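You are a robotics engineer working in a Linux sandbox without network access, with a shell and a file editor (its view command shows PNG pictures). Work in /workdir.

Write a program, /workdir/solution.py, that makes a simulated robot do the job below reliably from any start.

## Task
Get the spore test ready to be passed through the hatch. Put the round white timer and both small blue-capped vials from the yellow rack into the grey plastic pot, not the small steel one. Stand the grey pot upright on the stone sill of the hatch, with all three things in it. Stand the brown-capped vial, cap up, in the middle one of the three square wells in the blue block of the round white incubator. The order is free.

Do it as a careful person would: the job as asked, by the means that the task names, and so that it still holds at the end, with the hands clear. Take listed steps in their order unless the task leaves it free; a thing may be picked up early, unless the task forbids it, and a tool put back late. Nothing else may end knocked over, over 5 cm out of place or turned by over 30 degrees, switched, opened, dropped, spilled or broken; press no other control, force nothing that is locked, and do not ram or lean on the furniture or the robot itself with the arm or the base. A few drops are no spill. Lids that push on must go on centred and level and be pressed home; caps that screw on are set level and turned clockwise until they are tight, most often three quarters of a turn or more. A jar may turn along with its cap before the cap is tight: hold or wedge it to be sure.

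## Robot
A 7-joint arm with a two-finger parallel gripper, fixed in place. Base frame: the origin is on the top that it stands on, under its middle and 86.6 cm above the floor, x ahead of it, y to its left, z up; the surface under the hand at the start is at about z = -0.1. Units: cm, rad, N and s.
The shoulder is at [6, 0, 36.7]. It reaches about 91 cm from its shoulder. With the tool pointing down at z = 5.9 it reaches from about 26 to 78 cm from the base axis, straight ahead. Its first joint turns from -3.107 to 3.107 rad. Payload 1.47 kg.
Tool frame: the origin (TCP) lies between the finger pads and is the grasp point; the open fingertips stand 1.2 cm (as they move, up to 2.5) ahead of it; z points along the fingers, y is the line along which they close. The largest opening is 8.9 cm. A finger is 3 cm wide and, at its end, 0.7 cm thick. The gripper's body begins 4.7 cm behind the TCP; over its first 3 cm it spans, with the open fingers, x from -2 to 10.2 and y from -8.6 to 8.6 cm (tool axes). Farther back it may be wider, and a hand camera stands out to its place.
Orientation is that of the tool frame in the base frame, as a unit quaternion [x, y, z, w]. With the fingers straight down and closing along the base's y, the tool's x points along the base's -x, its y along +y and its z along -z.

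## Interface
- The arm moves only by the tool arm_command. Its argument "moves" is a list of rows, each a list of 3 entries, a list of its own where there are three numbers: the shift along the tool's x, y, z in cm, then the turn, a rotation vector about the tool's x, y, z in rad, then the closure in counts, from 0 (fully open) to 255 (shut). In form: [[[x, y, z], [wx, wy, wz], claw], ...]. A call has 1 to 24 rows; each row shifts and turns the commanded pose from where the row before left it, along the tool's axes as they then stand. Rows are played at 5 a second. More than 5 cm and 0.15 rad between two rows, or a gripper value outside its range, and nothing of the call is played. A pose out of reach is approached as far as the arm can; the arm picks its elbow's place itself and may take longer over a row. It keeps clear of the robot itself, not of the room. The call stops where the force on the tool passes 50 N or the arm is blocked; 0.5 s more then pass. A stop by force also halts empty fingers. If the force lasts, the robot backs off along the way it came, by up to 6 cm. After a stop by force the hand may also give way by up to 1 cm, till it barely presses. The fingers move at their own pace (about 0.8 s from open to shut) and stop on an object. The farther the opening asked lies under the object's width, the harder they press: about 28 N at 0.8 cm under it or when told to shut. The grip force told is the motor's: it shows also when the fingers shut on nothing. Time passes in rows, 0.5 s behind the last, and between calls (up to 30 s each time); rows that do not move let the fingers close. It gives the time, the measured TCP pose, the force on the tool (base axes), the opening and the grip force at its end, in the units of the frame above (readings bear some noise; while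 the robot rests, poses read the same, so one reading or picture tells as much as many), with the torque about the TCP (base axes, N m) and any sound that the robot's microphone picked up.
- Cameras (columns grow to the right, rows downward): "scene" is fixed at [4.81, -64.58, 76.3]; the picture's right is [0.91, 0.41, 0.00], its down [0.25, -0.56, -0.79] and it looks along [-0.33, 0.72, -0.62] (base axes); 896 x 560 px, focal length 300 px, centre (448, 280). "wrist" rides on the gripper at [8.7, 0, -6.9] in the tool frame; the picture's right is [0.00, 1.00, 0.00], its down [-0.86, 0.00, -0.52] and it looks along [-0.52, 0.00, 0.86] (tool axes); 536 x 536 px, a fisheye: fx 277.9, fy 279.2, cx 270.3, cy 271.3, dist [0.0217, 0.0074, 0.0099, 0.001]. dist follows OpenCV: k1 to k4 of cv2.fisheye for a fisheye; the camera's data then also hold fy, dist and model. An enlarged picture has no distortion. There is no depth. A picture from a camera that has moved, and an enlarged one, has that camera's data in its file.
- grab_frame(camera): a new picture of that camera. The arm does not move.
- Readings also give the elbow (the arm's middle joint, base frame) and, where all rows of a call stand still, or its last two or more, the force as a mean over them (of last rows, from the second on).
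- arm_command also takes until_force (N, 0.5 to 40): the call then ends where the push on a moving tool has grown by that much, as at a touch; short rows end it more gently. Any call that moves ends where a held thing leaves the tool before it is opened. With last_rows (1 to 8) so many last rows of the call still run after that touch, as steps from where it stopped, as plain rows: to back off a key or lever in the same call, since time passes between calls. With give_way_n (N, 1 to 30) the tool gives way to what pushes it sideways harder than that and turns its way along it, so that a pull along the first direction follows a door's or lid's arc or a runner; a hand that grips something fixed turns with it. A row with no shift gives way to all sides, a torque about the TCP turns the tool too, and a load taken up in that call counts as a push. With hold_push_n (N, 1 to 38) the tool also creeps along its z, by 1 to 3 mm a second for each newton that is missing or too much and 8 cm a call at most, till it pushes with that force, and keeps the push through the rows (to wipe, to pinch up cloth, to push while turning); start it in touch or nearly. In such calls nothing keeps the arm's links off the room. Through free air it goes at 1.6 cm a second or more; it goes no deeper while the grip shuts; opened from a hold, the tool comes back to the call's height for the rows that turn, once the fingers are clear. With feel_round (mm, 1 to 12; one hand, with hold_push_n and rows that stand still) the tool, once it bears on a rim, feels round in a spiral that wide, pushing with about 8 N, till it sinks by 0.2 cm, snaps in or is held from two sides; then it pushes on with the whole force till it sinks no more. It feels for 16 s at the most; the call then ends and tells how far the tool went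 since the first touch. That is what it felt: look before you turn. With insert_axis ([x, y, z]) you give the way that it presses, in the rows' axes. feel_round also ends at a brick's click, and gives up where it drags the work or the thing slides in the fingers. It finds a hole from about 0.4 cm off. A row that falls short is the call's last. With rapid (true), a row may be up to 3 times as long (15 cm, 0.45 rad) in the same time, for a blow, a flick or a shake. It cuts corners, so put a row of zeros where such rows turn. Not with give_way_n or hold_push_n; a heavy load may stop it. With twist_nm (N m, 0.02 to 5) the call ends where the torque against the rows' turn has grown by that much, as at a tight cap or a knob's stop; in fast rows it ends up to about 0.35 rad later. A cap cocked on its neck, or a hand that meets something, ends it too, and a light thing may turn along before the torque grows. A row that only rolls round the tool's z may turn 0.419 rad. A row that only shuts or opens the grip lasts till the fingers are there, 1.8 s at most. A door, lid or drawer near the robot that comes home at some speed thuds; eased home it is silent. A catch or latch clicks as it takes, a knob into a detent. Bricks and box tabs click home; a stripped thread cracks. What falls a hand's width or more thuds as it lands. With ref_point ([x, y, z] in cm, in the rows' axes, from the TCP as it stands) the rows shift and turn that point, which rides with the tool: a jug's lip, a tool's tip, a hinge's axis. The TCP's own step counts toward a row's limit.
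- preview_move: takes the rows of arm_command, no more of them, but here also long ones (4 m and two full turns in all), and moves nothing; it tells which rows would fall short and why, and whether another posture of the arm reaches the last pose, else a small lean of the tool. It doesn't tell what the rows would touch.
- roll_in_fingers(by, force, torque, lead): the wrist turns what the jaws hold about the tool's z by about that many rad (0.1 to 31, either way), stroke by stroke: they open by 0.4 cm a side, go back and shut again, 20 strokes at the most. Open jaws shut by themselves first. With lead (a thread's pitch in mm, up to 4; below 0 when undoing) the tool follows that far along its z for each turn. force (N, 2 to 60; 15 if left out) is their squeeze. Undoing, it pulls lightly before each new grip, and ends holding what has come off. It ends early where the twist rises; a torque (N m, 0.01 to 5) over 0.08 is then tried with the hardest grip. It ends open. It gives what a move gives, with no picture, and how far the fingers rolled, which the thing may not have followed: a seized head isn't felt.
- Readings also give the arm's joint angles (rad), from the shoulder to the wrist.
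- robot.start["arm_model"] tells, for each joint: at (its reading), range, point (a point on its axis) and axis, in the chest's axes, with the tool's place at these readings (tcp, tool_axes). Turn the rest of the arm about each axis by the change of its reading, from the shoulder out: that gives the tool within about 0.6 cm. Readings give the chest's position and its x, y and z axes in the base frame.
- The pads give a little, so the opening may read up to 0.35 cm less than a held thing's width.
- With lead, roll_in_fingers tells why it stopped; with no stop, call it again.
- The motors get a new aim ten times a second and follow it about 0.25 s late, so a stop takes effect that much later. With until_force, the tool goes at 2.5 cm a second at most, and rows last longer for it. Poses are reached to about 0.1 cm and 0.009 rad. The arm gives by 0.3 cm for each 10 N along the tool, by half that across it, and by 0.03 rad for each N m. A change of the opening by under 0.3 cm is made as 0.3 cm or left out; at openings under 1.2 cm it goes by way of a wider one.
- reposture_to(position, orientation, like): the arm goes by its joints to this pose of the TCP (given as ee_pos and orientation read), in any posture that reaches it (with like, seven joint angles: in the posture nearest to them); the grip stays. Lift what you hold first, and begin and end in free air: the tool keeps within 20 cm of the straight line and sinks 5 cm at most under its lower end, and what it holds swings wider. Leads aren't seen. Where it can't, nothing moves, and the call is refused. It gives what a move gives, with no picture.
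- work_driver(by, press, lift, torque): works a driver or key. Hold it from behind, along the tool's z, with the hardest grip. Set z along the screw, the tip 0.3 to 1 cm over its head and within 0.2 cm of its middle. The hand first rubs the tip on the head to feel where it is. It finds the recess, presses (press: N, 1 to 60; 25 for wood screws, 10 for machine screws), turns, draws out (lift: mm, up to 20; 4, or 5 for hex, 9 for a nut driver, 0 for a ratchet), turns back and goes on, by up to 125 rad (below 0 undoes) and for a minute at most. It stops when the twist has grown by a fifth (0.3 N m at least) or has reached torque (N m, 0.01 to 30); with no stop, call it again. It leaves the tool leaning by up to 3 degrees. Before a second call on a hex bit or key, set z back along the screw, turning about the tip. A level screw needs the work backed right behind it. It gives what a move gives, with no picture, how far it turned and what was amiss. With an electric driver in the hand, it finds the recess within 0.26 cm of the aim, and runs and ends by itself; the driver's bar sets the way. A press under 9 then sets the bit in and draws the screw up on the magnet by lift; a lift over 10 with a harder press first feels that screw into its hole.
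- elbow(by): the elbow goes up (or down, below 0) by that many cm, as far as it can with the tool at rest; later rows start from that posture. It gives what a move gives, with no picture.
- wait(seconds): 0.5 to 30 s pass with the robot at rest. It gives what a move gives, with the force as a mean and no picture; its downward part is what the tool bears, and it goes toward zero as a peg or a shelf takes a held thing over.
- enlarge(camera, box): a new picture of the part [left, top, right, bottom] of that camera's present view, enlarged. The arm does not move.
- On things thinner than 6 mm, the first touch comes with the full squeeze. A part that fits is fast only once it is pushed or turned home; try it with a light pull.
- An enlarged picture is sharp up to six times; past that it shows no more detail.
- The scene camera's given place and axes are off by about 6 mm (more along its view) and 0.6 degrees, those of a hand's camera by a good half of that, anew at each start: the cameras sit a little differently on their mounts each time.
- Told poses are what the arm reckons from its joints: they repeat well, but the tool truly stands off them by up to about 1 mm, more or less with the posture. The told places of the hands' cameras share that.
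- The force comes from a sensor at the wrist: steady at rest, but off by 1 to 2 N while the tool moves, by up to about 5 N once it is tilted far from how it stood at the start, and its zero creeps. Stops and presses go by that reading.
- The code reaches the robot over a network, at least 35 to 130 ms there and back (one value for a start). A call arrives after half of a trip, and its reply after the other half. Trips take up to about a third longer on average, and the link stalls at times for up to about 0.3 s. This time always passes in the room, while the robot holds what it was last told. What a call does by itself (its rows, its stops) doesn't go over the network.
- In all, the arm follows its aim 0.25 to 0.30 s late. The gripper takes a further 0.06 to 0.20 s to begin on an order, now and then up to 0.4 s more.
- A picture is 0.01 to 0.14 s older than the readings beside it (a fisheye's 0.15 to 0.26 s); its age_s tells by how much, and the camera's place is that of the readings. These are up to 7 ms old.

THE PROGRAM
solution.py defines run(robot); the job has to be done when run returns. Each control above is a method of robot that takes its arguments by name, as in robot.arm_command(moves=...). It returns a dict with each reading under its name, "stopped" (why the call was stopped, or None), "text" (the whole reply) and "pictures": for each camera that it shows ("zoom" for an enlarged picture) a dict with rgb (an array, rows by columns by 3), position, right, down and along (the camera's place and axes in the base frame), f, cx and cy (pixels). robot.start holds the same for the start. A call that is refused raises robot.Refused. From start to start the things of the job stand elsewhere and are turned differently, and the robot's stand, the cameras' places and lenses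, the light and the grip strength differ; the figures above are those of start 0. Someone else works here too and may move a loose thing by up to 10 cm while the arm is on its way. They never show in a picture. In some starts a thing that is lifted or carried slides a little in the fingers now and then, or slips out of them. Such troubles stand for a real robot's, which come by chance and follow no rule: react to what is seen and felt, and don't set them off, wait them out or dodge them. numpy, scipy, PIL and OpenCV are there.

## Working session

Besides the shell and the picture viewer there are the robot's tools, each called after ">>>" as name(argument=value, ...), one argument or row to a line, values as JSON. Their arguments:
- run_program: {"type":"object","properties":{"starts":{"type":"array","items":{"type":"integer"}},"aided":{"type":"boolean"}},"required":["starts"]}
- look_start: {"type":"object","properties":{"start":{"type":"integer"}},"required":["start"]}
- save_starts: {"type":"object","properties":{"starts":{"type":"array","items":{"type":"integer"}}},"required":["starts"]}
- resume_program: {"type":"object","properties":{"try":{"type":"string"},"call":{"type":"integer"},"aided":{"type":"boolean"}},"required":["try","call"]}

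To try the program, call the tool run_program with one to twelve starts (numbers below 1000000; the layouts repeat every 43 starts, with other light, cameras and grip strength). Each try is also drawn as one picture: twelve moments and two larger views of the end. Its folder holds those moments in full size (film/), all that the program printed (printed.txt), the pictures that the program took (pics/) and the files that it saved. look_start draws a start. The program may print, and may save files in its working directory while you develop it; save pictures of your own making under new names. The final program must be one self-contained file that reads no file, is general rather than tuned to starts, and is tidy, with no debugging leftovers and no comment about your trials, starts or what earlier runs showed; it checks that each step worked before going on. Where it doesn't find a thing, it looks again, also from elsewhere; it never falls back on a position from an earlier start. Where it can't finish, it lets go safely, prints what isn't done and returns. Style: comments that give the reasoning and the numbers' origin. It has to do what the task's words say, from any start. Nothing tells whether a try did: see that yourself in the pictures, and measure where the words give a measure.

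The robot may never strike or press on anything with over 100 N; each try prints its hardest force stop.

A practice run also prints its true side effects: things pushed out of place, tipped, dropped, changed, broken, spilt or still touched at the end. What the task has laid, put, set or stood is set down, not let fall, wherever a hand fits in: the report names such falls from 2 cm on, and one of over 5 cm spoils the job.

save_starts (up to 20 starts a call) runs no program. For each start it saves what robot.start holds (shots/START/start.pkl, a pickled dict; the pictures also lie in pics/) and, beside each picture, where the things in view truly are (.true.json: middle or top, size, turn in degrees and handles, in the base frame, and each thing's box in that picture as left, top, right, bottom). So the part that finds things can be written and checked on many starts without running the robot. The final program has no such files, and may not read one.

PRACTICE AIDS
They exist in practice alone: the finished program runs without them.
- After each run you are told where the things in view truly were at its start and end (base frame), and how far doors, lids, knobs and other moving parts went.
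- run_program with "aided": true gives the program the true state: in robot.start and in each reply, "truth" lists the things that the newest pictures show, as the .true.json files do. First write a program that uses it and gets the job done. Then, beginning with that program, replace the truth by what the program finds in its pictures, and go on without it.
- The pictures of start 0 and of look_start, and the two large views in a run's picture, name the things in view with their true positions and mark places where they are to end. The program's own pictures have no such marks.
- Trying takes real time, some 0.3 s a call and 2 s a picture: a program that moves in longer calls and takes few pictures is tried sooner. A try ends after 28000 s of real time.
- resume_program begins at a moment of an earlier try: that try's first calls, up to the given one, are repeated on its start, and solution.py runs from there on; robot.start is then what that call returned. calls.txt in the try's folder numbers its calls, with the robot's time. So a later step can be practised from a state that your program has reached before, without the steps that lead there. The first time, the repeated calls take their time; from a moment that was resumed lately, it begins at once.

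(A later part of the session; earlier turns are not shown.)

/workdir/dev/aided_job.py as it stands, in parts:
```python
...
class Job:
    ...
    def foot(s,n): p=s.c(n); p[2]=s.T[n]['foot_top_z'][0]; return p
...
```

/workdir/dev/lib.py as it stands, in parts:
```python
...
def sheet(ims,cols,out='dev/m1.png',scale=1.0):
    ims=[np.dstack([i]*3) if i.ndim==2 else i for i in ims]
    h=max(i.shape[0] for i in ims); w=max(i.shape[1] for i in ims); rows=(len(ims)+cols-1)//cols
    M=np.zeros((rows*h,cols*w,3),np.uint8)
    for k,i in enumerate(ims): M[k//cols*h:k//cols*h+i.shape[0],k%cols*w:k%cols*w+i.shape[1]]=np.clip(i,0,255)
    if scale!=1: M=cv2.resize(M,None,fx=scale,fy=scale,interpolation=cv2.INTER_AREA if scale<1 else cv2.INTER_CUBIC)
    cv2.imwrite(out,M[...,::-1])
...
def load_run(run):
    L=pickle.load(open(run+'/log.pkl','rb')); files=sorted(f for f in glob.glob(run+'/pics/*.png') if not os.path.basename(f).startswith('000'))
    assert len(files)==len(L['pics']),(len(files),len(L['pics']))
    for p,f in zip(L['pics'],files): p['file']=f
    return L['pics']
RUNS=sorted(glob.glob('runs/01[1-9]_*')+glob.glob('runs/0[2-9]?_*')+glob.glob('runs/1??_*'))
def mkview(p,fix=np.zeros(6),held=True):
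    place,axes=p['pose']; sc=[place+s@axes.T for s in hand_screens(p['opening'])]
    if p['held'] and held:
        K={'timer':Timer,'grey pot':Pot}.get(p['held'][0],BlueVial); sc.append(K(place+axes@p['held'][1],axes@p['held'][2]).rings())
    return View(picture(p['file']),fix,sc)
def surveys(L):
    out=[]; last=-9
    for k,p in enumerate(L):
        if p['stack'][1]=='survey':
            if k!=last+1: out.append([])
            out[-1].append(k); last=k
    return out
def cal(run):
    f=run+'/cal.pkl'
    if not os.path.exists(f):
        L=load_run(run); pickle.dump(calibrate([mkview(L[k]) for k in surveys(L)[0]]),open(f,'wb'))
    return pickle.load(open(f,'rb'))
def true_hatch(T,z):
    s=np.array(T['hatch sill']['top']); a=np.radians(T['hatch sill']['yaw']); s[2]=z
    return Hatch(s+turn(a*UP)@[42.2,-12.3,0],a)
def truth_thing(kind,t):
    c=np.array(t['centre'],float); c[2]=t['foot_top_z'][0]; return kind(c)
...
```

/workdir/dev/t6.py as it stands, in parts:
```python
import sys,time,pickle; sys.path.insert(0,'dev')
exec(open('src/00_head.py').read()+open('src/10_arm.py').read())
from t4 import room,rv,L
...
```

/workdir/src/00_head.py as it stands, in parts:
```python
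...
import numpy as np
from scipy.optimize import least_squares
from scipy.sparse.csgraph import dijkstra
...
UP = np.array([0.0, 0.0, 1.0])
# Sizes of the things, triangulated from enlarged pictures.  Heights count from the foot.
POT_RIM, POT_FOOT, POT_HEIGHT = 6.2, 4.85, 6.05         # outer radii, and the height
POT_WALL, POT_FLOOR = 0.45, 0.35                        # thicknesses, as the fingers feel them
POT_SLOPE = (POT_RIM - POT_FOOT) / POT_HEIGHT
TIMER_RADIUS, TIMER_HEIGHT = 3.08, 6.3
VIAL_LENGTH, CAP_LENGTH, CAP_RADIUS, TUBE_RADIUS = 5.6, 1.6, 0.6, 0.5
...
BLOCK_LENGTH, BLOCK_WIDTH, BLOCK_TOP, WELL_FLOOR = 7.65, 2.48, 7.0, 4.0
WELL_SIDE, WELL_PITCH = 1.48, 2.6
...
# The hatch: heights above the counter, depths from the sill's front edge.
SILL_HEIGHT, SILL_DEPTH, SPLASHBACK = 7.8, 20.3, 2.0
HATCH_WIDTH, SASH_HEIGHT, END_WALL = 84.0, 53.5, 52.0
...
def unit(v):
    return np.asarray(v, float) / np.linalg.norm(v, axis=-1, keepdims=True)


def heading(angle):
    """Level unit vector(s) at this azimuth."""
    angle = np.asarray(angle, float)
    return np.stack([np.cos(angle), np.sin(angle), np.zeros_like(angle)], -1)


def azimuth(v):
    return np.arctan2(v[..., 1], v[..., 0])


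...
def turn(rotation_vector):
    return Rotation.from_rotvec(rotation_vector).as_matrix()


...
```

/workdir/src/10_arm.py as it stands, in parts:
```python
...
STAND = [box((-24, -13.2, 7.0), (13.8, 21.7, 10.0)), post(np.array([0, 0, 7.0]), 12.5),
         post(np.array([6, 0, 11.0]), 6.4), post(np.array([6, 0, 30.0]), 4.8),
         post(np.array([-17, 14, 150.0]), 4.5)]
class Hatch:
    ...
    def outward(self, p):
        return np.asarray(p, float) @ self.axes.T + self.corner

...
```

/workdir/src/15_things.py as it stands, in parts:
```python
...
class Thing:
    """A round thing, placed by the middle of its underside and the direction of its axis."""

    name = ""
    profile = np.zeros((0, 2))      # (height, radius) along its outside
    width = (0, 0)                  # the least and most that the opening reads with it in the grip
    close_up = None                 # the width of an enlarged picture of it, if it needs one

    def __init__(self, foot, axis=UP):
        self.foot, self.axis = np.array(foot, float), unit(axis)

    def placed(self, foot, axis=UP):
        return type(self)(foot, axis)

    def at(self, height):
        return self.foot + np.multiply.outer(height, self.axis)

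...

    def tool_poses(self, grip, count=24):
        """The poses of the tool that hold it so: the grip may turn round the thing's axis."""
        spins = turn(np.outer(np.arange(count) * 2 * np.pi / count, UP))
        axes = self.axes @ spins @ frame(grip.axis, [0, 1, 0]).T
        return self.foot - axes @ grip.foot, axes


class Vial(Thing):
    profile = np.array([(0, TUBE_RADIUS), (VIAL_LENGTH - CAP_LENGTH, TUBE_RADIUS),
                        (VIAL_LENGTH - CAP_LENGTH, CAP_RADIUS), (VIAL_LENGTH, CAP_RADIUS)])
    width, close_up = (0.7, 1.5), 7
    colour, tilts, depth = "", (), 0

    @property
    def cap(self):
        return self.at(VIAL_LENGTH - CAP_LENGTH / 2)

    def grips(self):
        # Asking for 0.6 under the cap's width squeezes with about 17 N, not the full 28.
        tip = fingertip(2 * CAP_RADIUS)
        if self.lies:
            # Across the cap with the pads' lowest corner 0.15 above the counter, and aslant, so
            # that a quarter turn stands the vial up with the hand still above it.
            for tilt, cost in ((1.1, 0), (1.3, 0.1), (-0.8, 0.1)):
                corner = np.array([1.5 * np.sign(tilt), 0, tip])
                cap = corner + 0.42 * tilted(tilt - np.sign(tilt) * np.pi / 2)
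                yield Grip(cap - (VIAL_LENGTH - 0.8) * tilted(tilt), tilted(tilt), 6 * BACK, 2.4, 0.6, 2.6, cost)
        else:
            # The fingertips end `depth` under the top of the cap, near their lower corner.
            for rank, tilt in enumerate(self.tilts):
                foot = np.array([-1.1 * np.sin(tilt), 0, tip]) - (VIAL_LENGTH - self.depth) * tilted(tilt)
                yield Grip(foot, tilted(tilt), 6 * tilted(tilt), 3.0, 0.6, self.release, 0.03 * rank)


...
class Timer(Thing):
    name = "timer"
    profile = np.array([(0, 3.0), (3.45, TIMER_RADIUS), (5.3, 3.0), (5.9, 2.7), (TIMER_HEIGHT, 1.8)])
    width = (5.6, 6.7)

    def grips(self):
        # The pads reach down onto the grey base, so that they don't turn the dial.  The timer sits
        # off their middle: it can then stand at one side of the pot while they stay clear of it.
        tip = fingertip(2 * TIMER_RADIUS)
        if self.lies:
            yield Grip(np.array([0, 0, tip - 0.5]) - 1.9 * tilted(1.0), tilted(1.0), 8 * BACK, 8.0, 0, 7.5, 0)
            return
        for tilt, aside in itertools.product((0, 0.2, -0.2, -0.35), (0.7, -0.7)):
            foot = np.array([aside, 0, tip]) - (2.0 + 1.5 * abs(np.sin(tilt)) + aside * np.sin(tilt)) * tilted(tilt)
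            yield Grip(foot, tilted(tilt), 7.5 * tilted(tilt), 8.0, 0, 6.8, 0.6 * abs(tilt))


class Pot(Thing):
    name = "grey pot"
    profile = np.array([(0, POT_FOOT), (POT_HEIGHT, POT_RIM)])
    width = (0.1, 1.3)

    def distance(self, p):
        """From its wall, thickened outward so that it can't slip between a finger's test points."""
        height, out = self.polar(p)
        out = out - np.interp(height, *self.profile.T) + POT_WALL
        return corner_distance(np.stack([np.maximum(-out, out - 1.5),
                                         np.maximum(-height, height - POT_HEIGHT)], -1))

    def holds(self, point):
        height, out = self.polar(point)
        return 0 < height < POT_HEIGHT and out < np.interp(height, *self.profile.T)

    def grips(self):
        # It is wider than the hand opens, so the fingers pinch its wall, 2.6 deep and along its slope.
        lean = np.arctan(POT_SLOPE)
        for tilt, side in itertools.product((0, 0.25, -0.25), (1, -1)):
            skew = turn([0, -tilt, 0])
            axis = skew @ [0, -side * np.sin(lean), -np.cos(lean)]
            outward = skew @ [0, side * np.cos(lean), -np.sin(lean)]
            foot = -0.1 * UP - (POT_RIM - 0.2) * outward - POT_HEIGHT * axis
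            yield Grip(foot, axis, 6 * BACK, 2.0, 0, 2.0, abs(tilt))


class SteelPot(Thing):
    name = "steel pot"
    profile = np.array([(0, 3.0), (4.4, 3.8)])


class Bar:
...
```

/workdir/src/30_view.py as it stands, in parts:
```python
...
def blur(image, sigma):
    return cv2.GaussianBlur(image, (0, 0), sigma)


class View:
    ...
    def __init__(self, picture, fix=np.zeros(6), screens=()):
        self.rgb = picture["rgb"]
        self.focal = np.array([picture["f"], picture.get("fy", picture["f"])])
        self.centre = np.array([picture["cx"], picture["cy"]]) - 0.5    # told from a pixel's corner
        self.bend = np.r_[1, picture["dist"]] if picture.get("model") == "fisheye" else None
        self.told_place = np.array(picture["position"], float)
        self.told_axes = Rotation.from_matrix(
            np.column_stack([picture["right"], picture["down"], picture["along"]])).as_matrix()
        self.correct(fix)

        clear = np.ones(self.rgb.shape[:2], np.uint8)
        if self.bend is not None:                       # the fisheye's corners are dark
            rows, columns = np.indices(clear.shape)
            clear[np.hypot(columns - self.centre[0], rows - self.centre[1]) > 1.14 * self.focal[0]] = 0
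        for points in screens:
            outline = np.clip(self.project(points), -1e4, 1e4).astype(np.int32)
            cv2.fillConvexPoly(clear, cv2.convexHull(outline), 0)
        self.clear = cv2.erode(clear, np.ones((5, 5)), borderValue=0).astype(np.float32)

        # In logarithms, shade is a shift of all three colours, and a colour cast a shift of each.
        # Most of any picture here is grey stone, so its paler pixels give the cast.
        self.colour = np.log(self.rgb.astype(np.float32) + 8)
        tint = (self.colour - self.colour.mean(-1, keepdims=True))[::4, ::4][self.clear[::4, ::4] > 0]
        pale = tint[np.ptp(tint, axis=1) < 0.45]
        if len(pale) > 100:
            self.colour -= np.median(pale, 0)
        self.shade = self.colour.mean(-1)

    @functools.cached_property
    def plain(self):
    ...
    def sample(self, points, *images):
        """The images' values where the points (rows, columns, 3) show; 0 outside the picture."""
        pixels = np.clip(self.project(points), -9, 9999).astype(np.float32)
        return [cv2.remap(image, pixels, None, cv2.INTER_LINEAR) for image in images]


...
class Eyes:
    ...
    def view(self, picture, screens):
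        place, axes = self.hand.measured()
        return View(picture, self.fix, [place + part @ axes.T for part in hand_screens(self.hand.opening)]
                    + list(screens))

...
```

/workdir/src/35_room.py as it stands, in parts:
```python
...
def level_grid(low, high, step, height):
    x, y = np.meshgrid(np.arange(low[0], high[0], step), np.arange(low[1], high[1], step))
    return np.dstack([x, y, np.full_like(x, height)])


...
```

View /workdir/dev/m1.png

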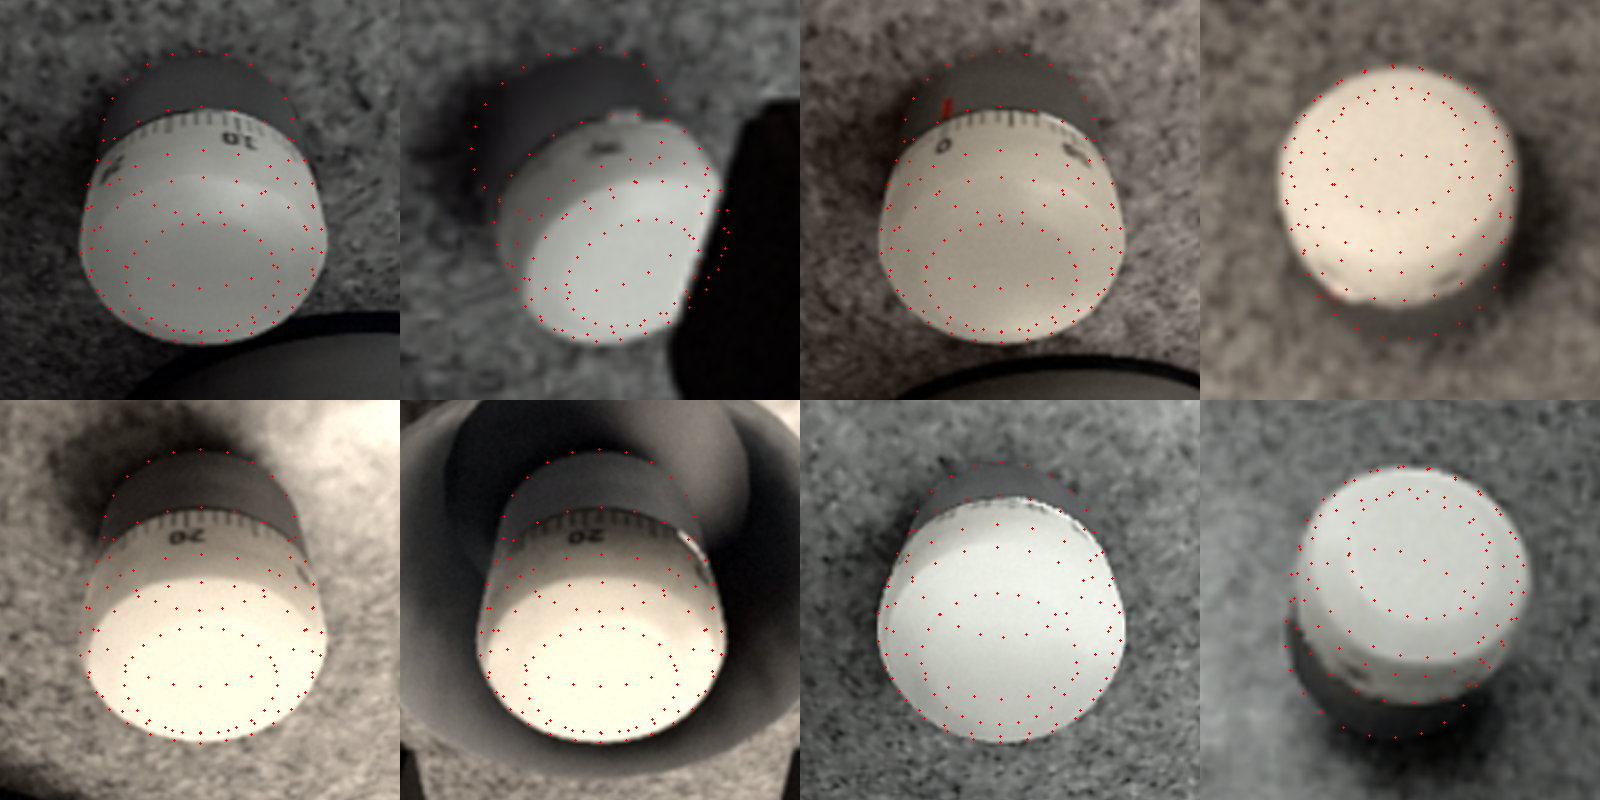

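```bash
cd /workdir; python - <<'E'
s=open('src/15_things.py').read()
s=s.replace('''    close_up = None  ''','''    creases = ()                    # the corners of the profile that show as a line all round
    close_up = None  ''',1)
s=s.replace('''    def tool_poses(self''','''    def moved(self, shift, swing):
        """Turned about its middle by the rotation vector `swing`, and shifted."""
        swing = turn(swing)
        return self.placed(self.middle + shift + swing @ (self.foot - self.middle), swing @ self.axis)

    def outline(self, eye):
        """Evenly spaced points on the edges that show from `eye`, the direction in which the edge
        runs at each, and the spacing."""
        spacing = self.profile[:, 1].max() / 6
        corners = np.vstack([(0, 0), self.profile, (self.profile[-1, 0], 0)])
        local = (eye - self.foot) @ self.axes
        axes = self.axes @ turn(azimuth(local) * UP)
        # Each band between two corners faces the eye up to some angle on either side.
        rise, growth = np.diff(corners, axis=0).T + [[1e-9], [0]]
        flush = corners[:-1, 1] + growth / rise * (local[2] - corners[:-1, 0])
        facing = np.arccos(np.clip(flush / (np.hypot(*local[:2]) + 1e-9), -1, 1))
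        points, runs = [], []
        for k, (height, radius) in enumerate(self.profile):
            first = 0 if k in self.creases else facing[k:k + 2].min()
            arc = np.arange(first + spacing / radius / 2, facing[k:k + 2].max(), spacing / radius)
            points.append(radius * heading(np.r_[arc, -arc]) + height * UP)
            runs.append(heading(np.r_[arc, -arc] + np.pi / 2))
            if 0 < facing[k + 1] < np.pi:
                shares = np.arange(spacing / 2, rise[k + 1], spacing)[:, None] / rise[k + 1]
                for side in heading([facing[k + 1], -facing[k + 1]]):
                    run = growth[k + 1] * side + rise[k + 1] * UP
                    points.append(radius * side + height * UP + shares * run)
                    runs.append(unit(run) + 0 * shares)
        return self.foot + np.vstack(points) @ axes.T, np.vstack(runs) @ axes.T, spacing

    def tool_poses(self''',1)
s=s.replace("    width, close_up = (0.7, 1.5), 7\n","    width, creases, close_up = (0.7, 1.5), (2,), 7\n")
s=s.replace("""(5.3, 3.0), (5.9, 2.7), (TIMER_HEIGHT, 1.8)])
    width = (5.6, 6.7)""","""(5.85, 2.78), (TIMER_HEIGHT, 1.5)])
    width, creases = (5.6, 6.7), (1,)""")
s=s.replace("    width = (0.1, 1.3)\n","    width, creases = (0.1, 1.3), (1,)\n")
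s=s.replace("""(4.4, 3.8)])
""","""(4.4, 3.8)])
    creases = (1,)
""")
s+='''

class Block(Bar):
    @property
    def middle(self):
        return self.centre

    def moved(self, shift, swing):
        return Block(self.centre + shift, self.yaw + swing[2])

    def outline(self, eye):
        """The edges of its top and of the three wells, like Thing.outline."""
        spacing, points, runs = 0.2, [], []
        for middle, size in [(0, (BLOCK_LENGTH, BLOCK_WIDTH))] + [(k * WELL_PITCH, (WELL_SIDE,) * 2) for k in (-1, 0, 1)]:
            for k, side in itertools.product((0, 1), (-0.5, 0.5)):
                run, across = np.eye(3)[[k, 1 - k]]
                steps = np.linspace(spacing - size[k] / 2, size[k] / 2 - spacing, int(size[k] / spacing))[:, None]
                points.append([middle, 0, 0] + side * size[1 - k] * across + steps * run)
                runs.append(run + 0 * steps)
        axes = turn(self.yaw * UP)
        return self.centre + np.vstack(points) @ axes.T, np.vstack(runs) @ axes.T, spacing
'''
open('src/15_things.py','w').write(s)
s=open('src/00_head.py').read()
s=s.replace("from scipy.optimize","from scipy.ndimage import gaussian_filter1d\nfrom scipy.optimize")
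open('src/00_head.py','w').write(s)
E
cat > src/38_fit.py <<'E'


# ---------------------------------------------------------------------------- fitting outlines

STRIP = 20                                              # samples to either side of an outline
SCATTER = np.random.default_rng(0).normal(size=(1500, 6))


def edge_strips(thing, view, reach, hiders):
    """Looks for edges across the thing's outline, up to `reach` to either side.  Gives the
    outline's points, the step from sample to sample at each, and the edges' strengths (0 to 1)."""
    points, runs, spacing = thing.outline(view.place)
    sights = unit(view.place - points)
    shown = np.ones(len(points), bool)
    for distance in hiders:
        shown &= distance(points + sights * np.geomspace(0.2, 12, 16)[:, None, None]).min(0) > -0.03
    shown &= view.sample(points[None], view.clear)[0][0] > 0.9
    if shown.sum() < 5:
        return np.zeros((0, 3)), np.zeros((0, 3)), np.zeros((0, 2 * STRIP + 1))
    points, runs, sights = points[shown], runs[shown], sights[shown]
    pixel = np.linalg.norm(view.place - thing.middle) / view.focal[0]
    step = max(reach, 6 * pixel) / STRIP
    steps = step * unit(np.cross(runs, sights))
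    # Averaging along the outline evens out the stone's speckle.
    strips = [view.sample(points[:, None] + share * spacing * runs[:, None]
                          + np.arange(-STRIP, STRIP + 1)[:, None] * steps[:, None], view.smooth)[0]
              for share in np.linspace(-0.7, 0.7, 7)]
    strips, width = np.mean(strips, 0), max(1.3, 0.6 * pixel / step)
    edges = np.linalg.norm(gaussian_filter1d(strips, width, axis=1, order=1, mode="nearest"), axis=-1)
    edges *= 2.5 * width / (strips.mean((1, 2))[:, None] + 25)          # now a step's contrast
    return points, steps, edges / (edges.max(1, keepdims=True) + 0.08)


def fit(thing, views, doubt, hiders=(), rounds=4):
    """Moves the thing onto the edges in the views.  `doubt` tells how far it may be off: three
    shifts and three turns.  Gives it with the mean strength of the edges on its outline."""
    doubt, gone = np.array(doubt, float), np.zeros(6)
    lever = np.linalg.norm(thing.outline(views[0].place)[0] - thing.middle, axis=1).mean()
    widest = max(doubt[:3].max(), lever * doubt[3:].max())
    for scale in 0.45 ** np.arange(rounds + 1):
        own = [thing.distance] if isinstance(thing, Vial) else []        # the cap hides the tube
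        points, steps, edges = (np.concatenate(part) for part in zip(
            *[edge_strips(thing, view, 1.3 * scale * widest, [*hiders, *own]) for view in views]))
        if len(points) < 12:
            return thing, 0
        if scale < 1.1 * 0.45 ** rounds:
            return thing, edges[:, STRIP].mean()
        # For small moves, each point of the outline slides along its strip in proportion.
        slides = np.hstack([steps, np.cross(points - thing.middle, steps)]) / (steps ** 2).sum(1, keepdims=True)
        move = np.zeros(6)
        for spread in (0.55, 0.25, 0.1):
            tries = np.vstack([move, move + spread * scale * doubt * SCATTER])
            hits = np.clip(np.rint(tries @ slides.T + STRIP), 0, 2 * STRIP).astype(int)
            strain = (((gone + tries) / np.maximum(doubt, 1e-9)) ** 2).sum(1)
            move = tries[(edges[np.arange(len(edges)), hits].mean(1) - 0.015 * strain).argmax()]
        thing, gone = thing.moved(move[:3], move[3:]), gone + move
E
python - <<'E'
s=open('/workdir/src/30_view.py').read()
s=s.replace("        self.shade = self.colour.mean(-1)\n","        self.shade = self.colour.mean(-1)\n        self.smooth = blur(self.rgb.astype(np.float32), 0.6)\n")
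open('/workdir/src/30_view.py','w').write(s)
E
cat > dev/t13.py <<'E'
exec(open('/workdir/dev/lib.py').read())
rng=np.random.default_rng(1); out={}
for r in RUNS:
    L=load_run(r); fix,z=cal(r); ks=surveys(L)[0]
    if len(ks)<5: continue
    V=[mkview(L[k],fix) for k in ks]; T=L[ks[-1]]['truth']
    for kind,n in ((Pot,'drip pot'),(Timer,'kitchen timer'),(SteelPot,'gallipot')):
        G=truth_thing(kind,T[n]); t=time.time()
        F,q=fit(kind(np.r_[G.foot[:2]+rng.uniform(-.7,.7,2),G.foot[2]]),V,(1,1,0.5,0,0,0),STAND); t=time.time()-t
        W,q0=fit(kind(np.r_[G.foot[:2]+rng.uniform(8,14)*heading(rng.uniform(0,7))[:2],z]),V,(1,1,0.5,0,0,0),STAND)
        out.setdefault(n,[]).append([*(F.foot-G.foot),q,q0,t])
    ks=[k for k,p in enumerate(L) if 'survey' in p['stack'] and p['kind']=='zoom'][:2]; V=[mkview(L[k],fix) for k in ks]
    w=T['incubator middle well']; G=Block(np.array(w['top'])+3*UP,np.radians(w['yaw']))
    F,q=fit(G.moved(rng.uniform(-.3,.3,3),rng.uniform(-.05,.05,3)),V,(.5,.5,.4,0,0,.1)); out.setdefault('block',[]).append([*(F.centre-G.centre),q,np.degrees(F.yaw-G.yaw),0])
for n,a in out.items():
    a=np.array(a); print(n,'mean',a.mean(0),'sd',a.std(0)[:3],'min',a.min(0),'max',a.max(0))
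E
OMP_NUM_THREADS=1 python dev/t13.py
```

```text
drip pot mean [ 0.   -0.04 -0.1   0.66  0.31  0.08] sd [0.07 0.09 0.11] min [-0.13 -0.34 -0.31  0.53  0.28  0.06] max [0.14 0.13 0.18 0.76 0.36 0.09]
kitchen timer mean [0.07 0.01 0.21 0.63 0.29 0.08] sd [0.07 0.11 0.09] min [-0.07 -0.25  0.03  0.46  0.    0.06] max [0.23 0.19 0.37 0.69 0.38 0.11]
gallipot mean [-0.07 -0.11 -0.16  0.58  0.32  0.09] sd [0.1  0.09 0.15] min [-0.29 -0.33 -0.49  0.52  0.25  0.08] max [0.09 0.06 0.08 0.63 0.39 0.11]
block mean [-0.04 -0.01 -0.05  0.7  -0.09  0.  ] sd [0.1  0.08 0.11] min [-0.17 -0.19 -0.24  0.54 -0.67  0.  ] max [0.4  0.18 0.14 0.77 0.47 0.  ]
```

```bash
cd /workdir; cat > dev/t14.py <<'E'
exec(open('/workdir/dev/lib.py').read())
from scipy.optimize import minimize
kind,n={'t':(Timer,'kitchen timer'),'p':(Pot,'drip pot'),'s':(SteelPot,'gallipot')}[sys.argv[1]]
D=[]
for r in RUNS:
    L=load_run(r); fix,z=cal(r); ks=surveys(L)[0]
    if len(ks)<6: continue
    G=truth_thing(kind,L[5]['truth'][n])
    for k in {'t':[0,1,5,16],'p':[0,3,4,8,9,17],'s':[0,2,3,4]}[sys.argv[1]]:
        if k>9 and L[k]['kind']!='wrist': continue
        v=mkview(L[k],fix); F,q=fit(G,[v],(.3,.3,0,0,0,0),STAND)
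        if q>0.45: D.append((v,F))
def score(x):
    kind.profile=np.r_[0,x].reshape(-1,2); s=[]
    for v,F in D:
        e=edge_strips(F,v,0,STAND)[2]; s.append(e[:,STRIP].mean() if len(e) else 0)
    return -np.mean(s)
x=kind.profile.ravel()[1:].copy(); print(len(D),score(x))
for it in range(2):
    R=minimize(score,x,method='Nelder-Mead',options=dict(initial_simplex=np.vstack([x,x+0.12*np.eye(len(x))]),maxfev=90)); x=R.x; print(x,score(x))
    D=[(v,fit(F,[v],(.15,.15,0,0,0,0),STAND)[0]) for v,F in D]
E
(OMP_NUM_THREADS=1 python dev/t14.py t &  OMP_NUM_THREADS=1 python dev/t14.py p;  OMP_NUM_THREADS=1 python dev/t14.py s; wait)
```

```text
45 -0.63519984
[4.89 6.   6.16] -0.6656152
[4.91 5.99 6.15] -0.68300873
43 -0.6238149
[3.01 3.56 3.11 5.44 3.03 6.08 1.74] -0.6734813
[3.   3.55 3.11 5.44 3.03 6.09 1.81] -0.6839052
44 -0.605068
[2.95 4.36 3.78] -0.61420345
[2.86 4.35 3.78] -0.61980253
```

```bash
cd /workdir; python - <<'E'
s=open('src/00_head.py').read()
s=s.replace("= 6.2, 4.85, 6.05         #","= 6.15, 4.88, 6.02        #").replace("= 3.08, 6.3","= 3.1, 6.15")
s=s.replace("SILL_HEIGHT, SILL_DEPTH, SPLASHBACK = 7.8, 20.3, 2.0","SILL_HEIGHT, SILL_DEPTH, SPLASHBACK, COUNTER_DEPTH = 7.8, 20.3, 2.0, 62.0")
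open('src/00_head.py','w').write(s)
s=open('src/15_things.py').read()
s=s.replace("(3.45, TIMER_RADIUS), (5.85, 2.78), (TIMER_HEIGHT, 1.5)","(3.5, TIMER_RADIUS), (5.45, 3.02), (TIMER_HEIGHT, 1.8)").replace("[(0, 3.0), (4.4, 3.8)]","[(0, 2.9), (4.35, 3.8)]")
open('src/15_things.py','w').write(s)
E
cat > src/45_round.py <<'E'


# ---------------------------------------------------------------------------- finding by shape

def ring_votes(views, grid, step, radius):
    """For each point of a level grid, how well the views show a circle of `radius` round it with
    something smooth inside.  The speckle's edges point all ways, so their votes cancel."""
    span = np.arange(-int(radius / step) - 3, int(radius / step) + 4) * step
    spot = span + 1j * span[:, None] + 1e-9
    ring, disc = np.exp(-((np.abs(spot) - radius) / step) ** 2), 1.0 * (np.abs(spot) < radius - 0.9)
    ring, disc, double = ring / ring.sum(), disc / disc.sum(), (spot / np.abs(spot)) ** 2
    field, smooth, seen = 0, 0, 0
    for view in views:
        shade, clear, plain = view.sample(grid, view.shade, view.clear, view.plain)
        clear = cv2.erode(clear, np.ones((5, 5)))
        down, right = np.gradient(blur(shade, 1))
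        field = field + clear * (right + 1j * down) ** 2 / (right ** 2 + down ** 2 + 0.03 ** 2)
        smooth, seen = smooth + clear * plain, seen + clear
    votes = cv2.filter2D(field.real, -1, ring * double.real) + cv2.filter2D(field.imag, -1, ring * double.imag)
    return (votes / (cv2.filter2D(seen, -1, ring) + 0.7),
            cv2.filter2D(smooth, -1, disc) / (cv2.filter2D(seen, -1, disc) + 0.3))
E
cat > dev/t15.py <<'E'
exec(open('/workdir/dev/lib.py').read())
out={}; ims=[]
for r in RUNS:
    L=load_run(r); fix,z=cal(r); ks=surveys(L)[0]
    if len(ks)<5 or 'hatch sill' not in L[-1]['truth']: continue
    V=[mkview(L[k],fix) for k in ks]; T=L[ks[-1]]['truth']; H=true_hatch(L[-1]['truth'],z)
    for kind,n,ring in ((Pot,'drip pot',1),(Timer,'kitchen timer',2),(SteelPot,'gallipot',1)):
        G=truth_thing(kind,T[n]); h,R=kind.profile[ring]; g=H.outward(level_grid((-75,-COUNTER_DEPTH-5),(END_WALL,5),0.25,h))
        a,b=ring_votes(V,g,0.25,R); d=np.linalg.norm((g-G.foot)[...,:2],axis=-1); s=a+(0.3*b if kind!=SteelPot else 0)
        i=np.where(d<1,s,-9).argmax(); j=np.where(d>3,s,-9).argmax()
        out.setdefault(n,[]).append([a.flat[i],b.flat[i],s.flat[i],a.flat[j],b.flat[j],s.flat[j],s.flat[i]-s.flat[j]])
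        if r.endswith(('013_start42','start31')): ims.append(np.clip(s,0,1)[::-1]*300)
for n,a in out.items():
    a=np.array(a); print(n,'\n mean',a.mean(0),'\n min',a.min(0),'\n max',a.max(0))
sheet(ims,3)
E
OMP_NUM_THREADS=1 python dev/t15.py
```

```text
drip pot 
 mean [0.59 0.62 0.78 0.33 0.54 0.49 0.29] 
 min [0.51 0.5  0.67 0.29 0.43 0.44 0.19] 
 max [0.71 0.72 0.9  0.36 0.74 0.52 0.38]
kitchen timer 
 mean [0.68 0.82 0.93 0.49 0.72 0.7  0.23] 
 min [ 0.31  0.67  0.56  0.31  0.05  0.55 -0.15] 
 max [0.78 0.93 1.06 0.6  0.89 0.86 0.38]
gallipot 
 mean [0.68 0.07 0.68 0.56 0.61 0.56 0.12] 
 min [ 0.58  0.02  0.58  0.43  0.4   0.43 -0.04] 
 max [0.78 0.15 0.78 0.66 0.79 0.66 0.33]
```

```bash
cd /workdir; cat >> dev/lib.py <<'E'
BLUE=['blue-capped control spore vial','blue-capped processed spore vial']; BROWN='brown-capped processed spore vial'
E
cat > dev/t16.py <<'E'
exec(open('/workdir/dev/lib.py').read())
out={}
def add(n,v,p):
    c,cl,raw=v.sample(np.array(p,float)[None,None],blur(v.colour,0.7),v.clear,v.smooth)
    if cl[0,0]>0.9: r,g,b=c[0,0]; out.setdefault(n,[]).append([r-b,r-g,g-b,(r-g)/(r-b+1e-6),(r+g+b)/3-np.median(v.shade[v.clear>0])])
for r in RUNS:
    L=load_run(r); fix,z=cal(r); ks=surveys(L)[0]
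    if len(ks)<5: continue
    T=L[ks[-1]]['truth']; ins=[k for k,p in enumerate(L) if 'inspect' in p['stack'] or ('confirm' in p['stack'] and p['kind']=='zoom')][:3]
    for k in ks+ins:
        v=mkview(L[k],fix); s=' '+L[k]['kind']
        for n,nm in ((BROWN,'brown'),(BLUE[0],'control'),(BLUE[1],'blue')):
            V=truth_thing(Vial,T[n])
            if np.linalg.norm(V.foot-v.place)<50: add(nm+s,v,V.at(5.5))
            if k in ins[:2] and nm=='brown': add('tube'+s,v,V.at(3.2)+0.5*unit((v.place-V.foot)*[1,1,0]))
        R=T['vial rack']; add('rack'+s,v,np.array(R['centre'])+1.5*UP+heading(np.radians(R['yaw']))*-4.2)
        w=T['incubator middle well']; add('block'+s,v,np.array(w['top'])+3*UP+1.3*heading(np.radians(w['yaw'])))
print('warm r-g g-b ratio shade; percentiles 1,10,50,90,99')
for n,a in sorted(out.items()):
    a=np.array(a); print('%-14s'%n,len(a),*[np.percentile(a[:,k],[1,10,50,90,99]) for k in (0,3,4)])
E
OMP_NUM_THREADS=1 python dev/t16.py
```

```text
warm r-g g-b ratio shade; percentiles 1,10,50,90,99
block wrist    59 [-1.4  -1.24 -1.04 -0.91 -0.76] [0.52 0.55 0.6  0.64 0.65] [-0.57 -0.35 -0.16  0.02  0.12]
blue wrist     94 [-1.53 -1.36 -1.21 -1.06 -0.79] [0.39 0.43 0.51 0.58 0.61] [-0.35 -0.29 -0.17  0.    0.12]
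brown wrist    131 [0.51 0.65 0.81 1.02 1.28] [0.35 0.42 0.53 0.64 0.69] [-0.56 -0.47 -0.28 -0.06  0.04]
brown zoom     75 [0.5  0.6  0.76 1.07 1.4 ] [0.33 0.43 0.53 0.64 0.68] [-0.77 -0.67 -0.34 -0.14 -0.07]
control wrist  117 [-1.53 -1.35 -1.18 -1.02 -0.78] [0.4  0.44 0.51 0.56 0.61] [-0.37 -0.3  -0.15  0.01  0.15]
control zoom   40 [-1.31 -1.14 -1.02 -0.93 -0.72] [0.4  0.42 0.47 0.51 0.55] [-0.31 -0.28 -0.19 -0.06  0.02]
rack wrist     130 [0.55 0.95 1.31 1.76 1.92] [-0.06  0.13  0.17  0.23  0.29] [-0.28 -0.12  0.03  0.19  0.27]
rack zoom      75 [0.28 0.68 0.88 1.14 1.28] [-0.06  0.17  0.24  0.51  0.63] [-0.38 -0.26  0.04  0.11  0.19]
tube zoom      50 [0.7  0.98 1.23 1.52 1.73] [0.2  0.28 0.35 0.44 0.59] [-1.77 -1.71 -1.54 -1.2  -1.03]
```

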